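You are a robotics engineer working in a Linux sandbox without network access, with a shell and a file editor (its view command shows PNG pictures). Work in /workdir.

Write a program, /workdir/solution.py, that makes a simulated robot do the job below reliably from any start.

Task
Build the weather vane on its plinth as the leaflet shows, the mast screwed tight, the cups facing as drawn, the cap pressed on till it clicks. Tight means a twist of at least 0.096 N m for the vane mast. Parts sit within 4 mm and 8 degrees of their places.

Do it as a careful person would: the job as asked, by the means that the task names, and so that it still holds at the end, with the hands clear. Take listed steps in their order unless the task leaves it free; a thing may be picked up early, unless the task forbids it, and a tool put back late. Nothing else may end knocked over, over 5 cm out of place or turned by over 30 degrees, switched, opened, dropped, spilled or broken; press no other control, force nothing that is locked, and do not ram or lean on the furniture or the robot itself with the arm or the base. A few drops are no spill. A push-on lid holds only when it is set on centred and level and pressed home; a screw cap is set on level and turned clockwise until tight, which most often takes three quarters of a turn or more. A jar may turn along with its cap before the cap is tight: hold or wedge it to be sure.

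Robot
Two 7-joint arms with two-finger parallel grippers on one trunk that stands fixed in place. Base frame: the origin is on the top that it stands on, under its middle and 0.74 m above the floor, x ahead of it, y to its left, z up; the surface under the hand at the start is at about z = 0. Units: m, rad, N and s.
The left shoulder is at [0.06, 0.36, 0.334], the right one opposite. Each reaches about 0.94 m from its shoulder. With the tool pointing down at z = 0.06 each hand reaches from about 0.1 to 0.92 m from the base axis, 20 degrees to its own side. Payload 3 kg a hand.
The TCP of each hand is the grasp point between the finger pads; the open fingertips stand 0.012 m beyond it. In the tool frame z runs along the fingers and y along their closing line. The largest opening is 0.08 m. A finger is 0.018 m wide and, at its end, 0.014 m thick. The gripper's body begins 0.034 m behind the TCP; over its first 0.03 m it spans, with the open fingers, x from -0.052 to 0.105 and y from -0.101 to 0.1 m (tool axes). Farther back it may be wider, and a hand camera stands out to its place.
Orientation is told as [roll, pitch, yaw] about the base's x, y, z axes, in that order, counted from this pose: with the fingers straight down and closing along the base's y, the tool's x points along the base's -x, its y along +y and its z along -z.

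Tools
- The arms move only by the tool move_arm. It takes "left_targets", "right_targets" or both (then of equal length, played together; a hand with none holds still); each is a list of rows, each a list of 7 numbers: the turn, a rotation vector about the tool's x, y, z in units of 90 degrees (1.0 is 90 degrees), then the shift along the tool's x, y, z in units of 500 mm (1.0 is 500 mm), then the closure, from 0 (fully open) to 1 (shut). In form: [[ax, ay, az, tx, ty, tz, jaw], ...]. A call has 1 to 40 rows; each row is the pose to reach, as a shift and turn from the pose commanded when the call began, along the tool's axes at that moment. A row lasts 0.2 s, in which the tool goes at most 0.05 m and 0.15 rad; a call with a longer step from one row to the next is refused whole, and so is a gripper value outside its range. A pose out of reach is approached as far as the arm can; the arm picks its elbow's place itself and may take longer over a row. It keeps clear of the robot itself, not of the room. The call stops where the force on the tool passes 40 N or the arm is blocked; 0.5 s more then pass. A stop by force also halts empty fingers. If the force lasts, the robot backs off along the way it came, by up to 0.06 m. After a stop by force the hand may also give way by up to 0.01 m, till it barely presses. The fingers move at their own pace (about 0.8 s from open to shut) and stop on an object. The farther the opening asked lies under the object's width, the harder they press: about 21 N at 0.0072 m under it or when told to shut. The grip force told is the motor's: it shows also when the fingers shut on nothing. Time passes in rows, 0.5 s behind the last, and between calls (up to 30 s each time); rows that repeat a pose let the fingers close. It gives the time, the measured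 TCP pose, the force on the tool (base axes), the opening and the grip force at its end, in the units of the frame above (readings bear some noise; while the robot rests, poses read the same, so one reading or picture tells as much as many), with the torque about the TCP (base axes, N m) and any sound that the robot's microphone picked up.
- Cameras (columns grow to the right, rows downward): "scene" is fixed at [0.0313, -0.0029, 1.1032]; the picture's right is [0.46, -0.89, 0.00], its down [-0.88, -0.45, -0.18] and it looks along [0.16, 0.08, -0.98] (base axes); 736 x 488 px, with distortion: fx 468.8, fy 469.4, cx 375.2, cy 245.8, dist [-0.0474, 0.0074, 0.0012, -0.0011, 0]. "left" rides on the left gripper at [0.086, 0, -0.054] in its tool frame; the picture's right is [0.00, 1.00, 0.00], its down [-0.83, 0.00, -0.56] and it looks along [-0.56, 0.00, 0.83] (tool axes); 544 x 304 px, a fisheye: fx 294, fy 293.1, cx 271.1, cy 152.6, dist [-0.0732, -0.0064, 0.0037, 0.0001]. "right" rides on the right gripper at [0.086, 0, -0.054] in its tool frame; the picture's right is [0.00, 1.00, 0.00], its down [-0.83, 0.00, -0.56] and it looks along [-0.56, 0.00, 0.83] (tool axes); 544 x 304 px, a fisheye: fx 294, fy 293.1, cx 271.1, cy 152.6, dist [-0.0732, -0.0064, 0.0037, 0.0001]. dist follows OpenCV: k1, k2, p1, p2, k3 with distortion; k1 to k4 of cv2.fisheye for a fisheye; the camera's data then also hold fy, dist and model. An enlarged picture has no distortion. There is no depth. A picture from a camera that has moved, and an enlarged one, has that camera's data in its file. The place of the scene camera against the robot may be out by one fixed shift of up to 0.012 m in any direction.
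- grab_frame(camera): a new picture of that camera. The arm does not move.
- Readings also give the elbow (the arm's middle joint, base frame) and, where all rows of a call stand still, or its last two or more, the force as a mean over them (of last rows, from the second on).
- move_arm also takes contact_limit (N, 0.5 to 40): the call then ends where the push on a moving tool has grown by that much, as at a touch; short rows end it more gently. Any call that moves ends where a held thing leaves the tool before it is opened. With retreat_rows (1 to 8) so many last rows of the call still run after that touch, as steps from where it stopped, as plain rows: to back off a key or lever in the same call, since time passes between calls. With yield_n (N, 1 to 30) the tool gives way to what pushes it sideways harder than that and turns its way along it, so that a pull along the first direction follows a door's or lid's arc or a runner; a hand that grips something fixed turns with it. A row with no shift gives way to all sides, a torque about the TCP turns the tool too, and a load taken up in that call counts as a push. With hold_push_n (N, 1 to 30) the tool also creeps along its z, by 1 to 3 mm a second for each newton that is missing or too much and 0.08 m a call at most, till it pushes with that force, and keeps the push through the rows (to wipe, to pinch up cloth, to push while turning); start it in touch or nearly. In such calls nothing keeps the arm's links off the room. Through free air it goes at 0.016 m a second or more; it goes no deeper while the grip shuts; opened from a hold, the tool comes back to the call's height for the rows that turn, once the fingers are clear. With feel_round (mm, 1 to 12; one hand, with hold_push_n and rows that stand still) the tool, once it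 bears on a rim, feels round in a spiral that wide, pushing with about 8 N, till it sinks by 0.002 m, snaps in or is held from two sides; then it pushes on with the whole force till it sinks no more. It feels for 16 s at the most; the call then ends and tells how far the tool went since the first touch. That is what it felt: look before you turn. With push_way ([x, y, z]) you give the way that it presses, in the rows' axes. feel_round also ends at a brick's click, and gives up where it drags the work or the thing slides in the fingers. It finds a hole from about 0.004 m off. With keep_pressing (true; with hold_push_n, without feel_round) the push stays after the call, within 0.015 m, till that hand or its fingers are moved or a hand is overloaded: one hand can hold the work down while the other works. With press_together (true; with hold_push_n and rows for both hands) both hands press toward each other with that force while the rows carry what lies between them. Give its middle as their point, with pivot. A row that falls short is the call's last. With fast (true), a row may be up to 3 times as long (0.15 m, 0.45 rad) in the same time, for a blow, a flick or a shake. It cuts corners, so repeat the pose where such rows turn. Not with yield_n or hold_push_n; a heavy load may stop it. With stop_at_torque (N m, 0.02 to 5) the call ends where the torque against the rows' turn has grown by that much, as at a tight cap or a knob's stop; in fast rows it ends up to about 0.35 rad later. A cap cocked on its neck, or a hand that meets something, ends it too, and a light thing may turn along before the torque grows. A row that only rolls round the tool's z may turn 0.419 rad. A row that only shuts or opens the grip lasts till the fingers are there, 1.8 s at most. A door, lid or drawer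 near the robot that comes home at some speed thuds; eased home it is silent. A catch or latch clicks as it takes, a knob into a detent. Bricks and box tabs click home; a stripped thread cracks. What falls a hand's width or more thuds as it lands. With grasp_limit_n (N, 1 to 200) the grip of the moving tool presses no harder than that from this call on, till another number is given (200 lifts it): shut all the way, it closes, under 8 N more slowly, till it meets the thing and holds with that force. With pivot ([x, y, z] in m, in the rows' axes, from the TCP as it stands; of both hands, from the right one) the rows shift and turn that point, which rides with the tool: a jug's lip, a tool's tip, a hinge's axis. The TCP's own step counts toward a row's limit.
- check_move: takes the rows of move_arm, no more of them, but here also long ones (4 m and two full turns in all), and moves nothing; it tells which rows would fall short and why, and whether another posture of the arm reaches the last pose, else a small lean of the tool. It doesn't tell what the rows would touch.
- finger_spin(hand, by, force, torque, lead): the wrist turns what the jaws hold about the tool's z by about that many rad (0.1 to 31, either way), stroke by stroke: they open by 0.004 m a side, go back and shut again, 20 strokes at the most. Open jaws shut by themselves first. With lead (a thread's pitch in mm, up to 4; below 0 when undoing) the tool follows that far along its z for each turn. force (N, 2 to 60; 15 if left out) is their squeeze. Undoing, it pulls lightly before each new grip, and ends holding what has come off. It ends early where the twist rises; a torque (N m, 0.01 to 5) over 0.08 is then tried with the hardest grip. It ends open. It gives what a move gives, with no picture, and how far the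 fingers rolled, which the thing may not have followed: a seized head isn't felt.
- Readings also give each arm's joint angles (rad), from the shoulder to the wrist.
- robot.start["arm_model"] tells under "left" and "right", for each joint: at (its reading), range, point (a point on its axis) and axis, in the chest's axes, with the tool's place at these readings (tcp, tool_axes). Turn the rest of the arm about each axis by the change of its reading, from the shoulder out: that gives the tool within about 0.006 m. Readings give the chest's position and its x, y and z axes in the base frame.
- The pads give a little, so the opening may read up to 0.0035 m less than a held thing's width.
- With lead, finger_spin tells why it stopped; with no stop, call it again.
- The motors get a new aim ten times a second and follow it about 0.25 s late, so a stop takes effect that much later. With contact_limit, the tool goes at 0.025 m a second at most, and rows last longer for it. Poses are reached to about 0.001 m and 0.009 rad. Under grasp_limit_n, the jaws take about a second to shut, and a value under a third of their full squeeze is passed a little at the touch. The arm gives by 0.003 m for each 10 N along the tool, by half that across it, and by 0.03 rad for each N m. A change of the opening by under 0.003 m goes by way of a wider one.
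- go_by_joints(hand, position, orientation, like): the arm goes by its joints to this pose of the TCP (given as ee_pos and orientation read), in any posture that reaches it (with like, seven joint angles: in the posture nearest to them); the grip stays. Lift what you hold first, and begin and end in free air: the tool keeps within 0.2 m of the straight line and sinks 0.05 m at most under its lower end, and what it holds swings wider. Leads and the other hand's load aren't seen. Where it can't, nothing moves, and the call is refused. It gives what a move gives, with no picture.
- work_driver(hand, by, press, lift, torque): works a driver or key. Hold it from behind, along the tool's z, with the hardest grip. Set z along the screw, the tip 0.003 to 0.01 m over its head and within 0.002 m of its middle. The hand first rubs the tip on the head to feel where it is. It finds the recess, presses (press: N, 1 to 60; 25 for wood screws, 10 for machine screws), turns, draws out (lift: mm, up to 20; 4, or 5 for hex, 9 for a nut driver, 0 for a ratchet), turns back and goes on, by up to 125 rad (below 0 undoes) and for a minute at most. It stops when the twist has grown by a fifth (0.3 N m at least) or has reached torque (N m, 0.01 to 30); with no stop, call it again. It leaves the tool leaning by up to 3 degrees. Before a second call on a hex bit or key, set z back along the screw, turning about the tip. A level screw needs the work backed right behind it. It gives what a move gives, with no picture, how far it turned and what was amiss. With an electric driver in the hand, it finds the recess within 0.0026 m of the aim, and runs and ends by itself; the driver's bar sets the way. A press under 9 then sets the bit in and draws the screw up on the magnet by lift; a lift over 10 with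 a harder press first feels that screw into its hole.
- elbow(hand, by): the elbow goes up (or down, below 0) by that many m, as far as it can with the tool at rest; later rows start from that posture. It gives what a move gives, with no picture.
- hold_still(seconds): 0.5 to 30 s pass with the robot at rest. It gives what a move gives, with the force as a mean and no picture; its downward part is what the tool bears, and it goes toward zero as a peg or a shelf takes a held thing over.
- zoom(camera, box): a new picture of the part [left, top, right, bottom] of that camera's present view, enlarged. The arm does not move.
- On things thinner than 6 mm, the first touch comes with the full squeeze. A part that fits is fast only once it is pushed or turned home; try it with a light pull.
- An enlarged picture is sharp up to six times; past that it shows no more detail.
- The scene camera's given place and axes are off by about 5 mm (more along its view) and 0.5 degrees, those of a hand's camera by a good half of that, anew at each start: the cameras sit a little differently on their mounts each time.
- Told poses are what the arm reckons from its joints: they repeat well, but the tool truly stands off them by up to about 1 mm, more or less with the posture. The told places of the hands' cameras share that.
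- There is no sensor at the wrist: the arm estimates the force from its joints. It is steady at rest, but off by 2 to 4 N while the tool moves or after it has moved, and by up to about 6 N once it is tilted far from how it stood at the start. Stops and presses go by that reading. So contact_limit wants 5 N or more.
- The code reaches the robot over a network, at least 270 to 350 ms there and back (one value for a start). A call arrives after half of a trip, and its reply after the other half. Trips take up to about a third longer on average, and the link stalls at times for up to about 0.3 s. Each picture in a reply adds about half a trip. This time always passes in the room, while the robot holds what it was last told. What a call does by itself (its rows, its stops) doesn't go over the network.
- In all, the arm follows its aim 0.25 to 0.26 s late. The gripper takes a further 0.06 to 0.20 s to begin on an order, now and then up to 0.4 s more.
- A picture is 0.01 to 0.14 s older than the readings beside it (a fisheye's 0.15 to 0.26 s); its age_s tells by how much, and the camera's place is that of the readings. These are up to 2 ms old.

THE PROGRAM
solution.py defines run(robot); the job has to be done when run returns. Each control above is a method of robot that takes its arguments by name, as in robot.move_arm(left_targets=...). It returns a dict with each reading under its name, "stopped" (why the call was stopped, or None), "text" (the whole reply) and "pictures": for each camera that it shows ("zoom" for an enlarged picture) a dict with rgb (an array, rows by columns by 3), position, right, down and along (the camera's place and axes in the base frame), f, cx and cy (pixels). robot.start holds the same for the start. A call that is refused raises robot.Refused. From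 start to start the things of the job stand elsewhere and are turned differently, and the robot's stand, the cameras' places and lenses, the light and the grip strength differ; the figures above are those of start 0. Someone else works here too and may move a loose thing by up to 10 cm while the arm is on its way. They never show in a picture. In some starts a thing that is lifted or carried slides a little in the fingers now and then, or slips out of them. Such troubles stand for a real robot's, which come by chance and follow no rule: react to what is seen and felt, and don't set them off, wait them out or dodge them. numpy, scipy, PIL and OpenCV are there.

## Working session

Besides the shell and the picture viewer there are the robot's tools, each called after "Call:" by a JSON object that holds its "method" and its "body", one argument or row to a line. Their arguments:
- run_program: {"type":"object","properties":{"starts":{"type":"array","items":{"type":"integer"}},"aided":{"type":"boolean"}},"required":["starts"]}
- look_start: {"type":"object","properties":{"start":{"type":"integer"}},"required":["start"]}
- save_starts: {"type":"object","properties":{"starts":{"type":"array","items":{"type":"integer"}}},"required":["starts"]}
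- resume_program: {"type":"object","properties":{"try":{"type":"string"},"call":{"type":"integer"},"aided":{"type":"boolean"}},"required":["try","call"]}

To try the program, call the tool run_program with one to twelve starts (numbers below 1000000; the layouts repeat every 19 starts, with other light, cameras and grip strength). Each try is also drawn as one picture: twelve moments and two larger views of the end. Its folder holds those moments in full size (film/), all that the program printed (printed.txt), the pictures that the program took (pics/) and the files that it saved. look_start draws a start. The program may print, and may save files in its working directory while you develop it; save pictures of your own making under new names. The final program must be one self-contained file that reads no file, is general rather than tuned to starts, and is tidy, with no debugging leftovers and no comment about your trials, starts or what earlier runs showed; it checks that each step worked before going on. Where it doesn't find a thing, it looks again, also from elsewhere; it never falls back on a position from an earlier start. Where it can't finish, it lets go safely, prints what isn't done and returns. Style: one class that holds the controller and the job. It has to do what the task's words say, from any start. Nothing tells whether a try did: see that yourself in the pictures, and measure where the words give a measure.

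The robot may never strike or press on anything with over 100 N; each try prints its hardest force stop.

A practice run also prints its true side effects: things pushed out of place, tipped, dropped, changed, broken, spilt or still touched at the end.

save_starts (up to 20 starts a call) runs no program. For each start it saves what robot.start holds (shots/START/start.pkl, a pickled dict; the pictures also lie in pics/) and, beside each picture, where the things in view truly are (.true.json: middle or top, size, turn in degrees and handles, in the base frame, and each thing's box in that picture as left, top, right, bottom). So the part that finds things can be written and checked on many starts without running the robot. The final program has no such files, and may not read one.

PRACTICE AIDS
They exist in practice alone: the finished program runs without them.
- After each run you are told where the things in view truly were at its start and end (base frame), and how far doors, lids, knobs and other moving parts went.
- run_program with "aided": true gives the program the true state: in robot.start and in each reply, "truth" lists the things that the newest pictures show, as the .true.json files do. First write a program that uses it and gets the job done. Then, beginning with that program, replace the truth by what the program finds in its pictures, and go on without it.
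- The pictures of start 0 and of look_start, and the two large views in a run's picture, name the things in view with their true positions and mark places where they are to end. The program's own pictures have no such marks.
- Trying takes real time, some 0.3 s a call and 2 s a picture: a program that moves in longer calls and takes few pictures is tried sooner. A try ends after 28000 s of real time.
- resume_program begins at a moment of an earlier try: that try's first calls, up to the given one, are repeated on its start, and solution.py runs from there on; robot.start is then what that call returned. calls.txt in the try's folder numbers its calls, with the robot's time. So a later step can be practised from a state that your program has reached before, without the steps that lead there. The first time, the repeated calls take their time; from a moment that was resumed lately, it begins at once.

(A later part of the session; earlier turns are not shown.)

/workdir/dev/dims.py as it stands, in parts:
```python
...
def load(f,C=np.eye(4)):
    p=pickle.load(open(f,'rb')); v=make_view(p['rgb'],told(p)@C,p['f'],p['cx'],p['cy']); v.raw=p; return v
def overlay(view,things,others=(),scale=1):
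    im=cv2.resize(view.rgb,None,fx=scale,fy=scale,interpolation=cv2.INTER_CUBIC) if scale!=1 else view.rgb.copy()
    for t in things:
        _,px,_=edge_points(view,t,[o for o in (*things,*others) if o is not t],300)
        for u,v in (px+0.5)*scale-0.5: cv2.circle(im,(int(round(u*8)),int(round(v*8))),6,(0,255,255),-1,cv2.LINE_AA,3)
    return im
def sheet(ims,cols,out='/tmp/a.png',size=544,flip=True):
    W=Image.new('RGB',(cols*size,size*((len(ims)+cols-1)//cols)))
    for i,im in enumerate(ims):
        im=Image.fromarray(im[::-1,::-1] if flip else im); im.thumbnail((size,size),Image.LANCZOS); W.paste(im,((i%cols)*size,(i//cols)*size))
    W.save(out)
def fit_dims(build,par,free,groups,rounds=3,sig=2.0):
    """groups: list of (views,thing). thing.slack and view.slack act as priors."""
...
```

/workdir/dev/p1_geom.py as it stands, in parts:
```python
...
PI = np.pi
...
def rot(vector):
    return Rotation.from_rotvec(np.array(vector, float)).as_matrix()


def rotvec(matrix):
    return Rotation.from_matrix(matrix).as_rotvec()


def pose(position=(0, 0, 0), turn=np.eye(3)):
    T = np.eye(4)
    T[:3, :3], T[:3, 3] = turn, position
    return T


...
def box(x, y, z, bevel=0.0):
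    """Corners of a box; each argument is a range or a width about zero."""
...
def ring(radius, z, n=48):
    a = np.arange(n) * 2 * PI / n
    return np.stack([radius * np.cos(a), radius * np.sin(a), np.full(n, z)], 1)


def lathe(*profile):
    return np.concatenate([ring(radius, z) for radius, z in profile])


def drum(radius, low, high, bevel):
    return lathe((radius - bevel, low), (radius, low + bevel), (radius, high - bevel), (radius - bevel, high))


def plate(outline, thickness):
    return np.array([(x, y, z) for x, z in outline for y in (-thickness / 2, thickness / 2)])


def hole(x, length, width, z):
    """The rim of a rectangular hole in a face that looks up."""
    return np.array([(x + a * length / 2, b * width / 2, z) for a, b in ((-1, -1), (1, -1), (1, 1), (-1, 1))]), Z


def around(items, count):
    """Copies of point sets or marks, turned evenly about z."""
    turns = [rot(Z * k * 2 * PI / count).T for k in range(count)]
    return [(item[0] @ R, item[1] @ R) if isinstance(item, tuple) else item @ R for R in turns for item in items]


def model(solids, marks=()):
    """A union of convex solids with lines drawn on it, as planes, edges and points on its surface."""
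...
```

```bash
cd /workdir; cat dev/mont.py; python3 - <<'E'
import json
d=json.load(open('shots/14/pics/000_scene.true.json'))
d=d if isinstance(d,list) else d.get('things',d)
for t in d: print({k:v for k,v in t.items() if k!='box'})
E
cd runs/003_start14; python3 ../../dev/mont.py /tmp/a.png 4 480 180 mast_a.png mast_tip.png mast_mid.png mast_foot.png cap_a.png spacer_a.png bead_a.png shaft_hub.png shaft_l.png head_a.png fin_a.png tile_a.png
```

```text
import sys
from PIL import Image, ImageDraw
# usage: mont.py out cols size rot files...
out,cols,size,rot=sys.argv[1],int(sys.argv[2]),int(sys.argv[3]),int(sys.argv[4]); fs=sys.argv[5:]
ims=[Image.open(f).convert('RGB').rotate(rot) for f in fs]
h=int(size*max(i.height/i.width for i in ims))
W=Image.new('RGB',(cols*size,h*((len(fs)+cols-1)//cols)))
for i,(f,im) in enumerate(zip(fs,ims)):
    im=im.resize((size,int(size*im.height/im.width)),Image.LANCZOS); ImageDraw.Draw(im).text((3,3),f.split('/')[-1],fill=(255,255,0))
    W.paste(im,((i%cols)*size,(i//cols)*h))
W.save(out)
{'name': 'north tile', 'centre': [0.245, 0.265, 0.044], 'size': [0.04, 0.006, 0.047], 'yaw': 0.0, 'tilt': 0, 'foot_top_z': [0.02, 0.067]}
{'name': 'east tile', 'centre': [0.245, 0.165, 0.044], 'size': [0.04, 0.006, 0.047], 'yaw': 0.0, 'tilt': 0, 'foot_top_z': [0.02, 0.067]}
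{'name': 'south tile', 'centre': [0.245, 0.315, 0.044], 'size': [0.04, 0.006, 0.047], 'yaw': 0.0, 'tilt': 0, 'foot_top_z': [0.02, 0.067]}
{'name': 'west tile', 'centre': [0.245, 0.215, 0.044], 'size': [0.04, 0.006, 0.047], 'yaw': 0.0, 'tilt': 0, 'foot_top_z': [0.02, 0.067]}
{'name': 'bearing bead', 'centre': [0.47, 0.07, 0.026], 'size': [0.018, 0.018, 0.014], 'yaw': -90.0, 'tilt': 0, 'foot_top_z': [0.019, 0.033]}
{'name': 'arrow shaft', 'centre': [0.455, 0.255, 0.029], 'size': [0.2, 0.023, 0.02], 'yaw': -90.0, 'tilt': 0, 'foot_top_z': [0.019, 0.039]}
{'name': 'arrow head', 'centre': [0.36, 0.173, 0.041], 'size': [0.06, 0.004, 0.042], 'yaw': -90.0, 'tilt': 0, 'foot_top_z': [0.02, 0.062]}
{'name': 'tail fin', 'centre': [0.36, 0.315, 0.044], 'size': [0.071, 0.004, 0.048], 'yaw': -90.0, 'tilt': 0, 'foot_top_z': [0.02, 0.068]}
{'name': 'spacer tube', 'centre': [0.47, 0.005, 0.04], 'size': [0.014, 0.014, 0.042], 'yaw': -90.0, 'tilt': 0, 'foot_top_z': [0.019, 0.061]}
{'name': 'rotor cross', 'centre': [0.405, -0.295, 0.03], 'size': [0.152, 0.152, 0.022], 'yaw': -45.0, 'tilt': 0, 'foot_top_z': [0.019, 0.041]}
{'name': 'wind cup', 'centre': [0.355, -0.141, 0.047], 'size': [0.042, 0.033, 0.055], 'yaw': 92.0, 'tilt': 0, 'foot_top_z': [0.019, 0.074]}
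{'name': 'wind cup', 'centre': [0.191, -0.044, 0.047], 'size': [0.042, 0.033, 0.055], 'yaw': -72.0, 'tilt': 0, 'foot_top_z': [0.019, 0.074]}
{'name': 'wind cup', 'centre': [0.245, -0.225, 0.048], 'size': [0.042, 0.033, 0.055], 'yaw': -90.0, 'tilt': 0, 'foot_top_z': [0.02, 0.075]}
{'name': 'wind cup', 'centre': [0.245, -0.375, 0.048], 'size': [0.042, 0.033, 0.055], 'yaw': -90.0, 'tilt': 0, 'foot_top_z': [0.02, 0.075]}
{'name': 'vane mast', 'centre': [0.47, -0.14, 0.115], 'size': [0.02, 0.02, 0.192], 'yaw': -90.0, 'tilt': 0, 'foot_top_z': [0.019, 0.211]}
{'name': 'spindle cap', 'centre': [0.47, -0.065, 0.028], 'size': [0.018, 0.018, 0.018], 'yaw': -90.0, 'tilt': 0, 'foot_top_z': [0.019, 0.037]}
```

View /tmp/a.png

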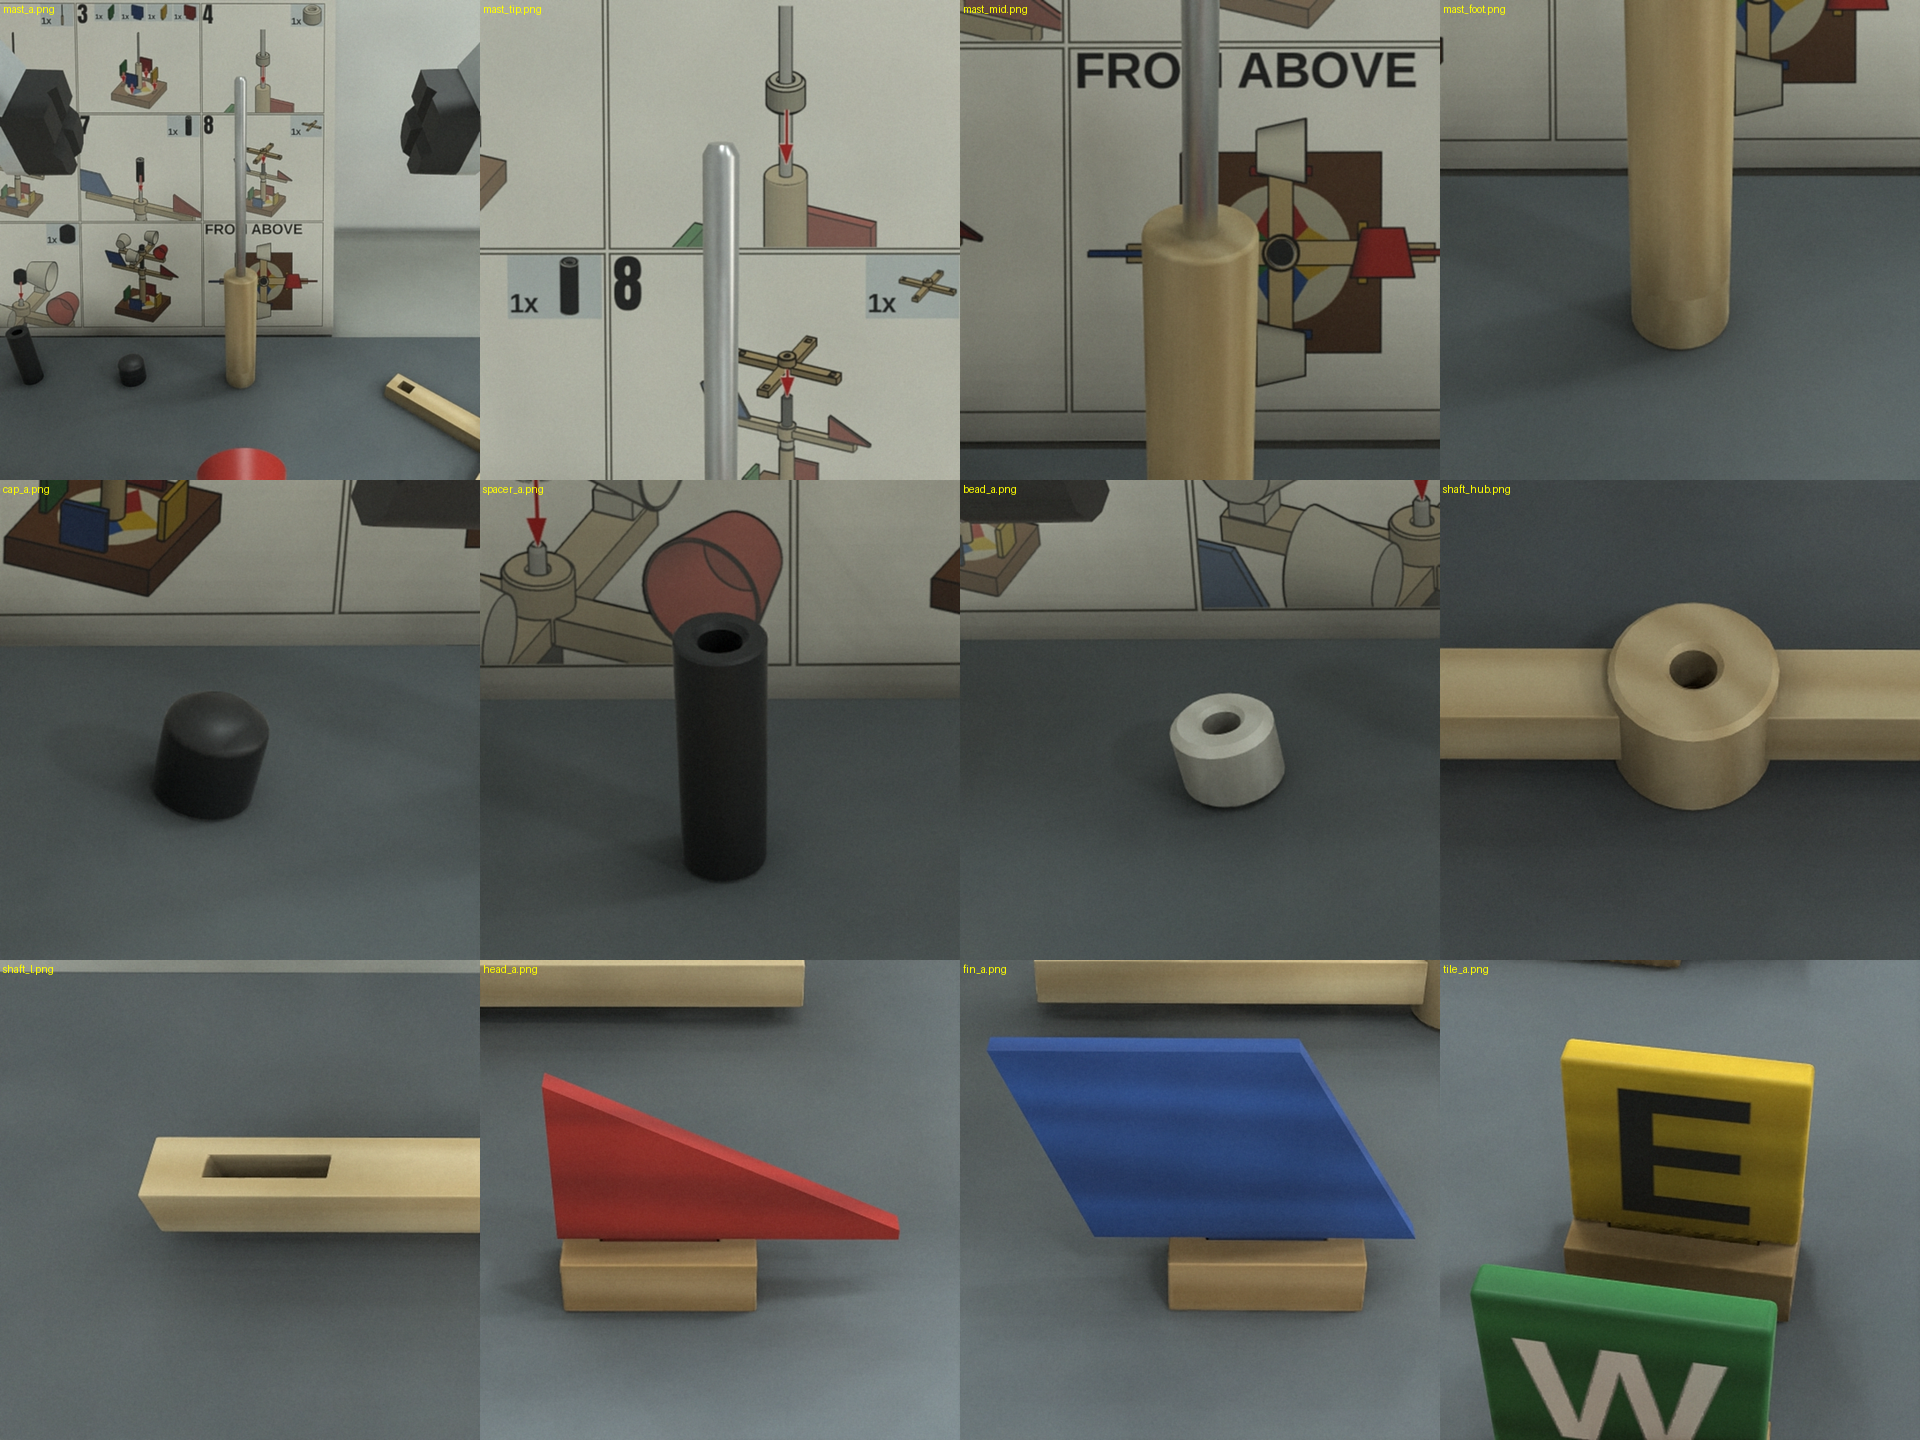

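View /workdir/runs/003_start14/leaf.png

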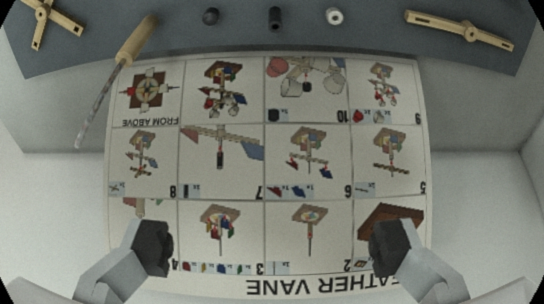

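```bash
cd /workdir/runs/003_start14; python3 ../../dev/mont.py /tmp/a.png 4 480 180 cup_a.png cup_b.png cup_c.png cup_d.png holder_a.png cross_a.png cross_hub.png cross_end.png ../007_start15/left_f80_0.png ../007_start15/left_f80_1.png ../007_start15/left_f20.png ../004_start14/finger_side.png 2>&1 | tail -1; ls ../004_start14
```

```text
calls.txt
cam_side.pkl
cam_side.png
film
film.png
finger_12.pkl
finger_12.png
finger_back.pkl
finger_back.png
finger_front.pkl
finger_front.png
finger_shut.pkl
finger_shut.png
finger_side.pkl
finger_side.png
hand_back.pkl
hand_back.png
hand_front.pkl
hand_front.png
hand_side.pkl
hand_side.png
hand_side_full.pkl
hand_side_full.png
own_12_z.pkl
own_12_z.png
own_shut.pkl
own_shut.png
own_shut_z.pkl
own_shut_z.png
pics
printed.txt
solution.py
```

View /tmp/a.png

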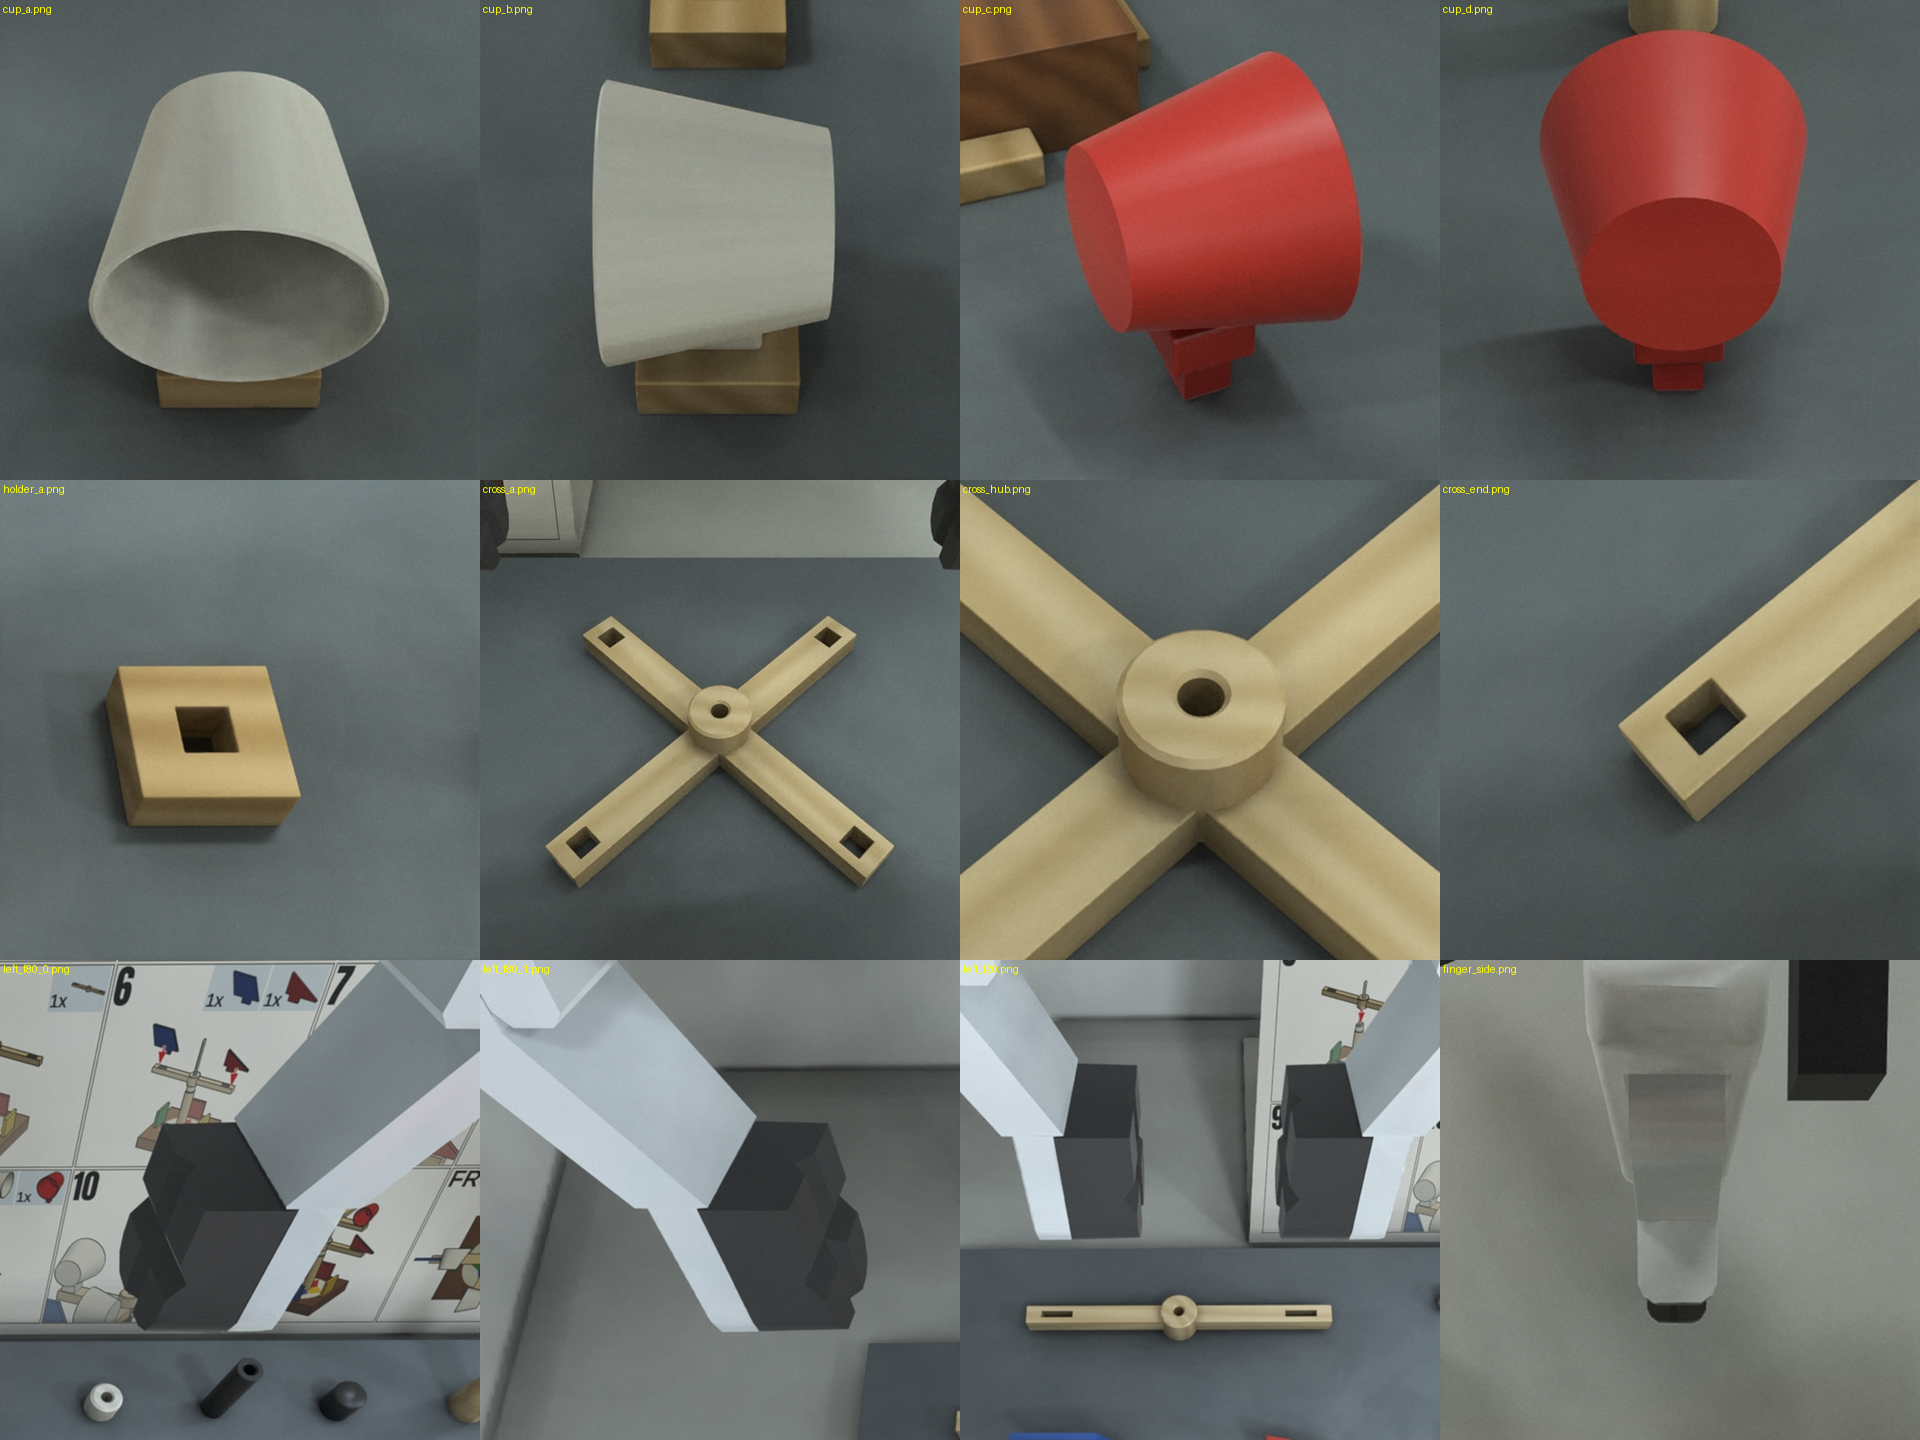

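```bash
mkdir -p /workdir/dev/tmp; cd /workdir; cat > dev/tmp/d1.py <<'E'
exec(open('/workdir/dev/dims.py').read())
D='/workdir/runs/003_start14/'
def thing(p,yaw,sl=(.004,.004,.004,.006,.006,.02)):
    t=Record(T=pose(p,rot(Z*np.radians(yaw))),slack=np.array(sl)); t.T0=t.T; return t
def run(build,par,free,items,**kw):
    groups=[]
    for f,p,yaw in items:
        v=load(D+f+'.pkl'); groups.append(([v],thing(p,yaw)))
    par=fit_dims(build,par,free,groups,**kw)
    for (vs,t),it in zip(groups,items): print('   ',it[0],((t.T[:3,3]-it[1])*1000).round(2),np.degrees(rotvec(t.T[:3,:3])).round(2))
    return par,[overlay(g[0][0],[g[1]]) for g in groups]
def bore(r,z): return (ring(r,z),Z)
def shaft(L=200,w=12,z0=4,z1=16,R=11.5,H=20,b=1,so=80,sl=20.6,sw=4.6,rb=3.3):
    return model([box(L,w,(z0,z1)),drum(R,0,H,b)],[hole(so,sl,sw,z1),hole(-so,sl,sw,z1),bore(rb,H-0.8)])
def cross(L=152,w=14,z1=10,R=11,H=22,b=1,so=66,s=8.6,rb=3.3):
    return model([box(L,w,(0,z1)),box(w,L,(0,z1)),drum(R,0,H,b)],around([hole(so,s,s,z1)],4)+[bore(rb,H-0.8)])
def cup(R=21,r=14.5,L=33,zc=25,y0=0,cw=14,cl=14,ch=8,pw=8,pl=9,wall=1.2):
    Rx=rot(Y*PI/2)
    cone=lathe((r,-L/2+y0),(R,L/2+y0))@Rx.T+[0,0,zc]
    return model([cone,box(cl,cw,(0,ch)),box(pw,pw,(-pl,0))],[(ring(R-wall,L/2+y0)@Rx.T+[0,0,zc],X)])
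if __name__=='__main__':
    ims=[]
    S=[0.455,0.255,0.019]
    p,i=run(shaft,dict(L=200,w=12,z0=4,z1=16,R=11.5,H=20,b=1,so=80,sl=20.6,sw=4.6,rb=3.3),'w z0 z1 R H b so sl sw rb'.split(),[(f,S,-90) for f in('shaft_a','shaft_top','shaft_hub','shaft_l','shaft_r')]); ims+=i[:4]
    C=[0.405,-0.295,0.019]
    p,i=run(cross,dict(L=152,w=14,z1=10,R=11,H=22,b=1,so=66,s=8.6,rb=3.3),'w z1 R H b so s rb'.split(),[(f,C,-45) for f in('cross_a','cross_top','cross_hub','cross_end')]); ims+=i
    p,i=run(cup,dict(R=21,r=14.5,L=33,zc=25,y0=0,cw=14,cl=14,ch=8,pw=8,pl=9,wall=1.2),'r L zc y0 cw cl pw pl wall'.split(),[('cup_a',[0.245,-0.225,0.029],180),('cup_b',[0.245,-0.225,0.029],180),('cup_c',[0.355,-0.141,0.028],2),('cup_d',[0.355,-0.141,0.028],2)]); ims+=i
    sheet(ims,4,size=480)
E
python3 dev/tmp/d1.py
```

```text
w=12.19(0.05) z0=5.18(0.08) z1=15.89(0.06) R=12.10(0.03) H=20.11(0.05) b=1.03(0.05) so=80.00(0.12) sl=20.63(0.18) sw=4.48(0.08) rb=3.30(2.00) med 0.11
    shaft_a [ 2.28 -2.59  0.49] [-6.000e-02 -6.000e-02 -9.023e+01]
    shaft_top [ 2.57 -2.56 -0.89] [-1.300e-01 -3.000e-02 -9.019e+01]
    shaft_hub [ 3.15 -2.49 -0.42] [-1.600e-01 -4.000e-02 -9.025e+01]
    shaft_l [ 3.05 -2.17 -0.39] [-7.000e-02 -5.000e-02 -9.022e+01]
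    shaft_r [ 2.97 -2.93 -0.08] [-3.000e-02 -2.000e-02 -9.017e+01]
w=15.80(0.07) z1=9.36(0.08) R=11.81(0.05) H=21.33(0.09) b=0.95(0.07) so=66.09(0.12) s=8.38(0.10) rb=3.30(2.00) med 0.11
    cross_a [-0.67 -0.7  -3.19] [ -0.06   0.05 -44.98]
    cross_top [-2.76 -0.89  3.34] [-2.0e-02  1.0e-02 -4.5e+01]
    cross_hub [-1.62 -0.7  -1.38] [-6.000e-02 -4.000e-02 -4.498e+01]
    cross_end [-0.73 -1.43 -1.79] [ -0.09   0.   -44.96]
r=14.05(0.03) L=32.28(0.05) zc=25.17(0.09) y0=0.24(0.07) cw=13.85(0.15) cl=13.63(0.12) pw=8.12(0.14) pl=8.66(0.17) wall=0.95(0.13) med 0.23
    cup_a [ 0.92 -0.68 -4.54] [ 1.220e+00  1.000e-02 -1.794e+02]
    cup_b [ 0.31 -0.86 -3.56] [ -0.2   -0.22 179.96]
    cup_c [ 1.05  1.36 -4.33] [-0.22 -0.24  2.15]
    cup_d [ 1.52 -0.35 -4.07] [-0.13 -0.1   2.11]
```

View /tmp/a.png

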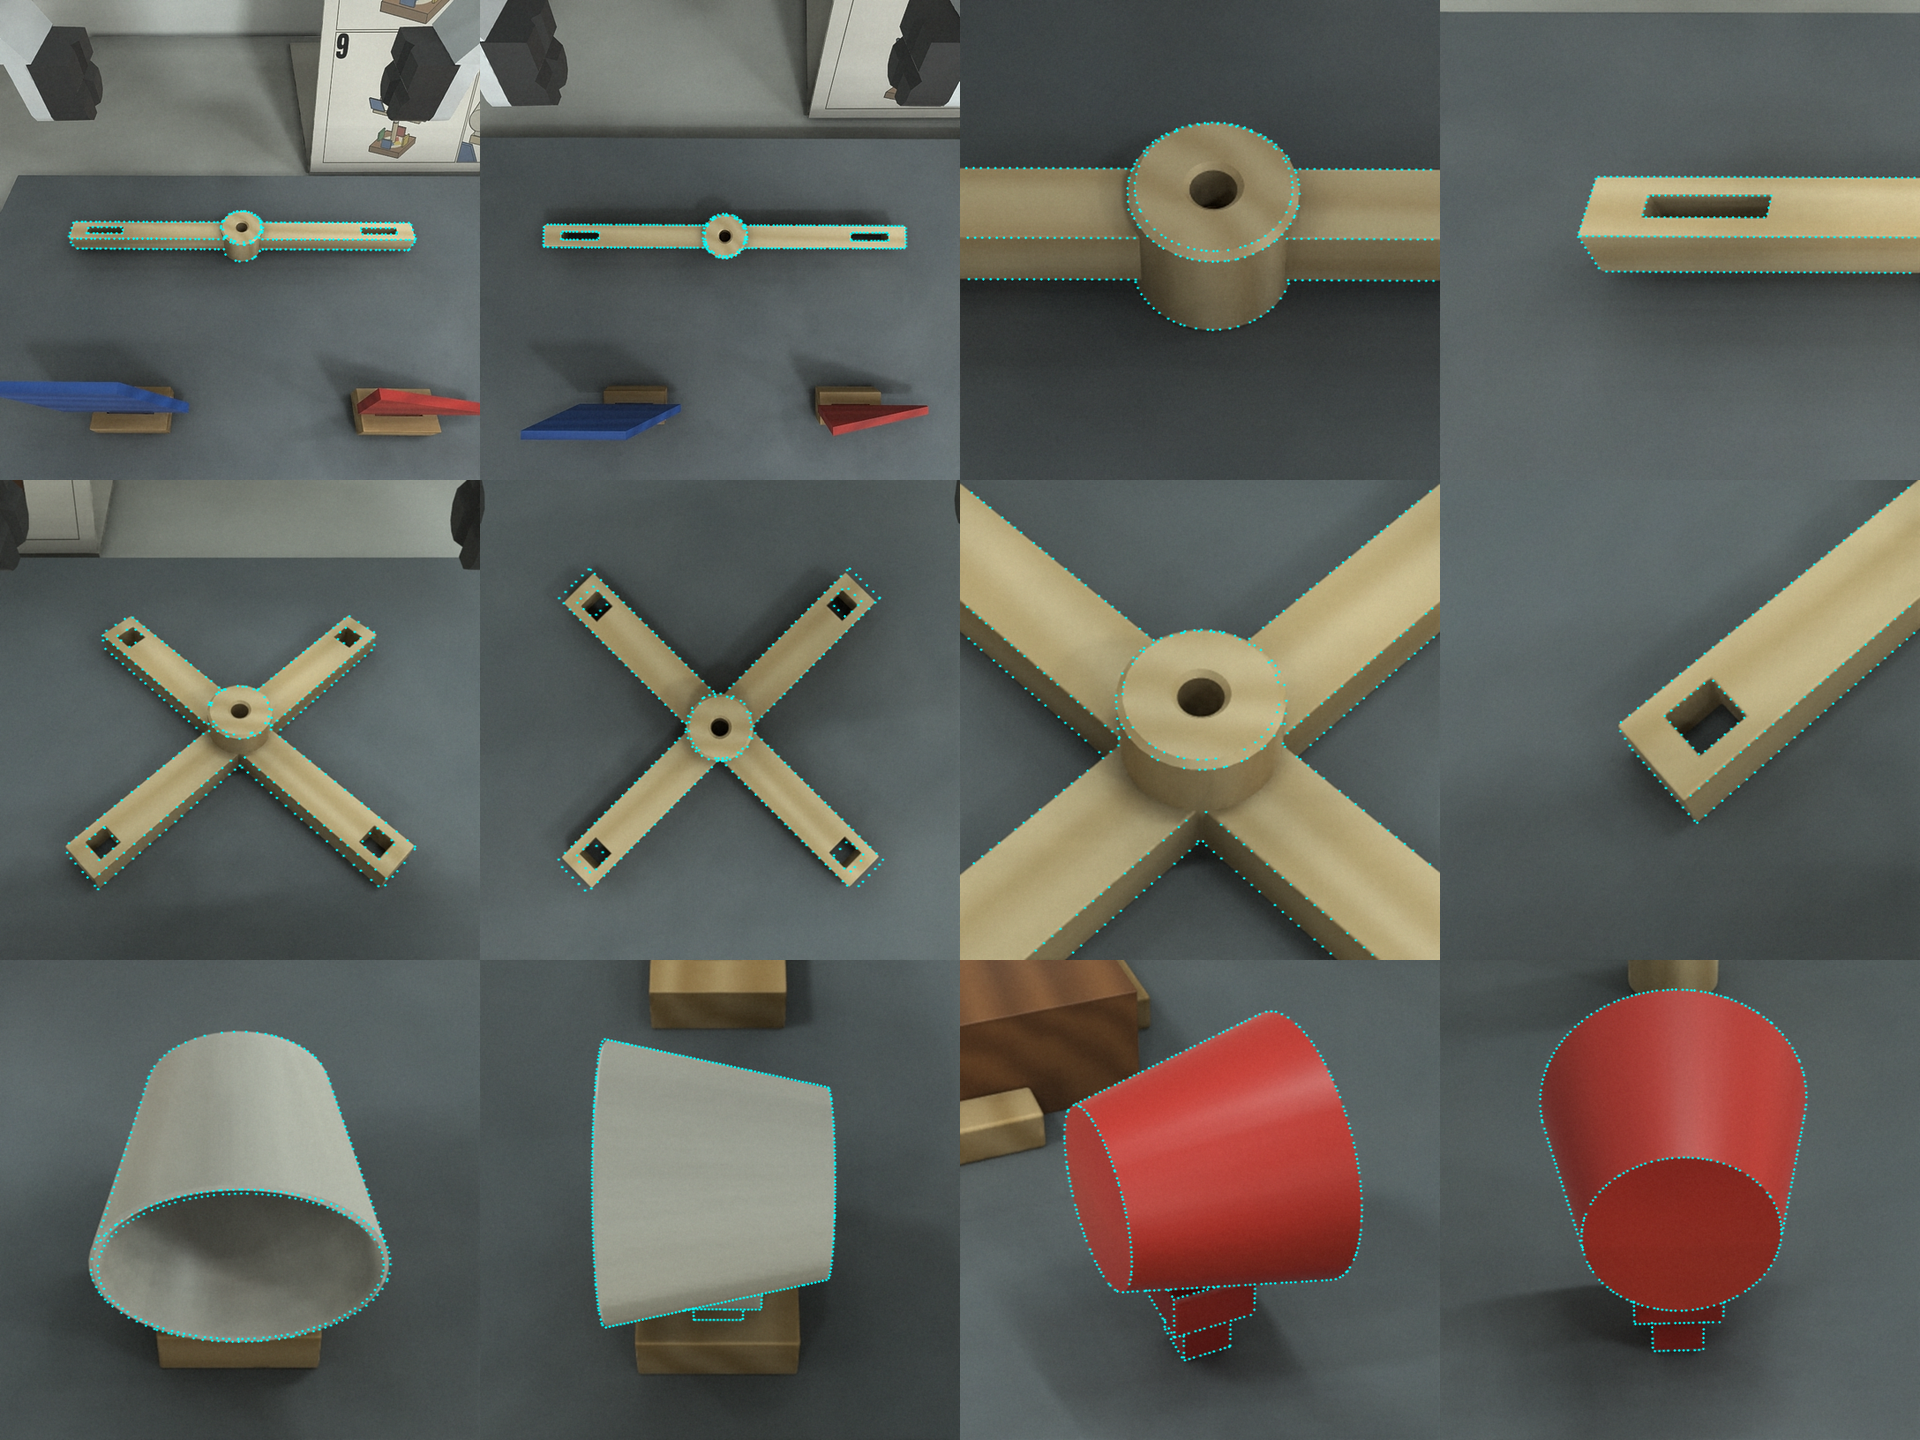

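```bash
cd /workdir; cat > dev/tmp/d2.py <<'E'
src=open('/workdir/dev/tmp/d1.py').read().split("if __name__")[0]; exec(src)
def cup(R=21,r=14,xb=-16,xm=16,lip=0.7,lr=0.7,zc=25,cw=14,cl=14,ch=10,pw=8,pl=9,wall=1.4):
    Rx=rot(Y*PI/2)
    cone=lathe((r,xb),(R,xm),(R-lr,xm+lip))@Rx.T+[0,0,zc]
    return model([cone,box(cl,cw,(0,ch)),box(pw,pw,(-pl,0))],[(ring(R-wall,xm+lip)@Rx.T+[0,0,zc],X)])
def mast(R=10,H=90,b=1,r=3,L=192,tb=1.5,tr=1.2):
    return model([lathe((R,0),(R,H-b),(R-b,H)),lathe((r,H),(r,L-tb),(r-tr,L))])
def cap(R=9,H=18,h1=14.5,r2=6,h2=16.9):
    return model([lathe((R,0),(R,h1),(r2,h2),(r2/2,H-(H-h2)/4),(0.5,H))])
def tube(R=7,H=42,b=0.5,rb=3.3,dz=0.8):
    return model([drum(R,0,H,b)],[(ring(rb,H+0.01),Z)])
def tile(W=40,t=6,H=38,b=1,tl=26):
    return model([box(W,t,(0,H),b)])
def head(x0=-17,x1=43,H=33,t=4):
    return model([plate([(x0,0),(x1,0),(x0,H)],t)])
def fin(x0=-28,x1=26,x2=3,x3=-45,H=39,t=4):
    return model([plate([(x0,0),(x1,0),(x2,H),(x3,H)],t)])
ims=[]
C=[0.405,-0.295,0.019]
p,i=run(cross,dict(L=152,w=16,z1=10,R=12,H=22,b=1,so=66,s=8.4,rb=3.3),'w z1 R H b so s'.split(),[(f,C,-45) for f in('cross_a','cross_top','cross_hub','cross_end')]); ims+=i[2:]
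p,i=run(cup,dict(R=21,r=14,xb=-16,xm=16,lip=0.7,lr=0.7,zc=25,cw=14,cl=14,ch=10,pw=8,pl=9,wall=1.4),'r xb xm lip lr zc cw cl pw pl wall'.split(),[('cup_a',[0.245,-0.225,0.029],180),('cup_b',[0.245,-0.225,0.029],180),('cup_c',[0.355,-0.141,0.028],2),('cup_d',[0.355,-0.141,0.028],2)]); ims+=i[:1]
p,i=run(mast,dict(R=10,H=90,b=1,r=3,L=192,tb=1.5,tr=1.2),'R H b r tb tr'.split(),[(f,[0.47,-0.14,0.019],0) for f in('mast_a','mast_tip','mast_mid','mast_foot')]); ims+=i[:3]
p,i=run(cap,dict(R=9,H=18,h1=14.5,r2=6,h2=16.9),'H h1 h2'.split(),[('cap_a',[0.47,-0.065,0.019],0)]); ims+=i
p,i=run(tube,dict(R=7,H=42,b=0.5,rb=3.3),'R b rb'.split(),[('spacer_a',[0.47,0.005,0.019],0)]); ims+=i
p,i=run(tube,dict(R=9,H=14,b=1.5,rb=3.3),'H b rb'.split(),[('bead_a',[0.47,0.07,0.019],0)]); ims+=i
p,i=run(tile,dict(W=40,t=6,H=38,b=1),'t H b'.split(),[('tile_a',[0.245,0.165,0.029],0),('tile_top',[0.245,0.165,0.029],0)]); ims+=i[:1]
p,i=run(head,dict(x0=-17,x1=43,H=33,t=4),'H t'.split(),[('head_a',[0.36,0.186,0.029],-90)]); ims+=i
p,i=run(fin,dict(x0=-28,x1=26,x2=3,x3=-45,H=39,t=4),'x0 x2 H t'.split(),[('fin_a',[0.36,0.3055,0.029],-90)]); ims+=i
sheet(ims,4,size=480)
E
python3 dev/tmp/d2.py
```

```text
w=16.20(0.05) z1=9.67(0.08) R=12.20(0.04) H=22.11(0.06) b=1.08(0.07) so=66.01(0.10) s=8.35(0.12) med 0.11
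    cross_a [ 0.49 -0.71 -5.01] [ -0.09  -0.08 -44.99]
    cross_top [-2.52 -0.94 -3.88] [-1.0e-01 -4.0e-02 -4.5e+01]
    cross_hub [ 1.71 -0.73 -6.76] [ -0.08  -0.08 -44.99]
    cross_end [ 1.01 -0.15 -6.73] [-1.000e-02 -2.000e-02 -4.497e+01]
r=14.04(0.03) xb=-15.71(0.05) xm=16.30(0.04) lip=0.56(0.04) lr=0.89(0.02) zc=25.05(0.09) cw=13.90(0.16) cl=13.61(0.14) pw=8.13(0.15) pl=8.69(0.16) wall=1.42(0.25) med 0.14
    cup_a [ 0.33 -0.59 -3.98] [  0.64  -0.   179.94]
    cup_b [ 0.39 -0.62 -3.91] [-2.6000e-01 -1.0000e-01 -1.7985e+02]
    cup_c [ 0.69  0.71 -3.68] [-0.1  -0.23  2.22]
    cup_d [ 1.17 -0.35 -3.71] [-0.14 -0.25  2.12]
R=9.90(0.06) H=90.17(0.15) b=0.93(0.14) r=2.90(0.03) tb=1.40(0.19) tr=1.14(0.23) med 0.17
    mast_a [ 1.51 -0.86 -3.75] [-0.24 -0.09 -0.01]
    mast_tip [-0.73 -0.67 -3.69] [-0.2  -0.01  0.01]
    mast_mid [-0.88 -0.59 -7.45] [-0.19  0.07 -0.1 ]
    mast_foot [-0.91 -0.58 -0.75] [-0.16  0.05 -0.01]
H=18.08(0.18) h1=14.54(0.17) h2=17.33(0.18) med 0.45
    cap_a [ 3.68 -1.26 -6.34] [0.02 0.05 0.05]
R=6.80(0.04) b=0.49(0.07) rb=4.11(0.09) med 0.24
    spacer_a [-1.05 -0.61 -3.07] [-0.14 -0.19 -0.07]
H=14.07(0.06) b=1.56(0.05) rb=4.16(0.10) med 0.11
    bead_a [ 0.35 -1.04 -4.07] [-0.04 -0.07 -0.07]
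t=5.95(0.46) H=37.94(0.46) b=1.14(0.49) med 0.07
    tile_a [-0.79 -3.37  0.95] [-0.05  0.02 -0.29]
    tile_top [ 2.27  7.41 -8.93] [ 0.02 -0.12 -0.32]
H=31.14(0.28) t=4.01(0.09) med 0.08
    head_a [-7.07 -2.93  9.46] [ -0.13  -0.14 -89.01]
x0=-28.45(0.62) x2=3.99(0.08) H=38.01(0.23) t=4.14(0.11) med 0.07
    fin_a [ 1.58 -1.96  2.69] [ 2.000e-02 -3.000e-02 -9.021e+01]
```

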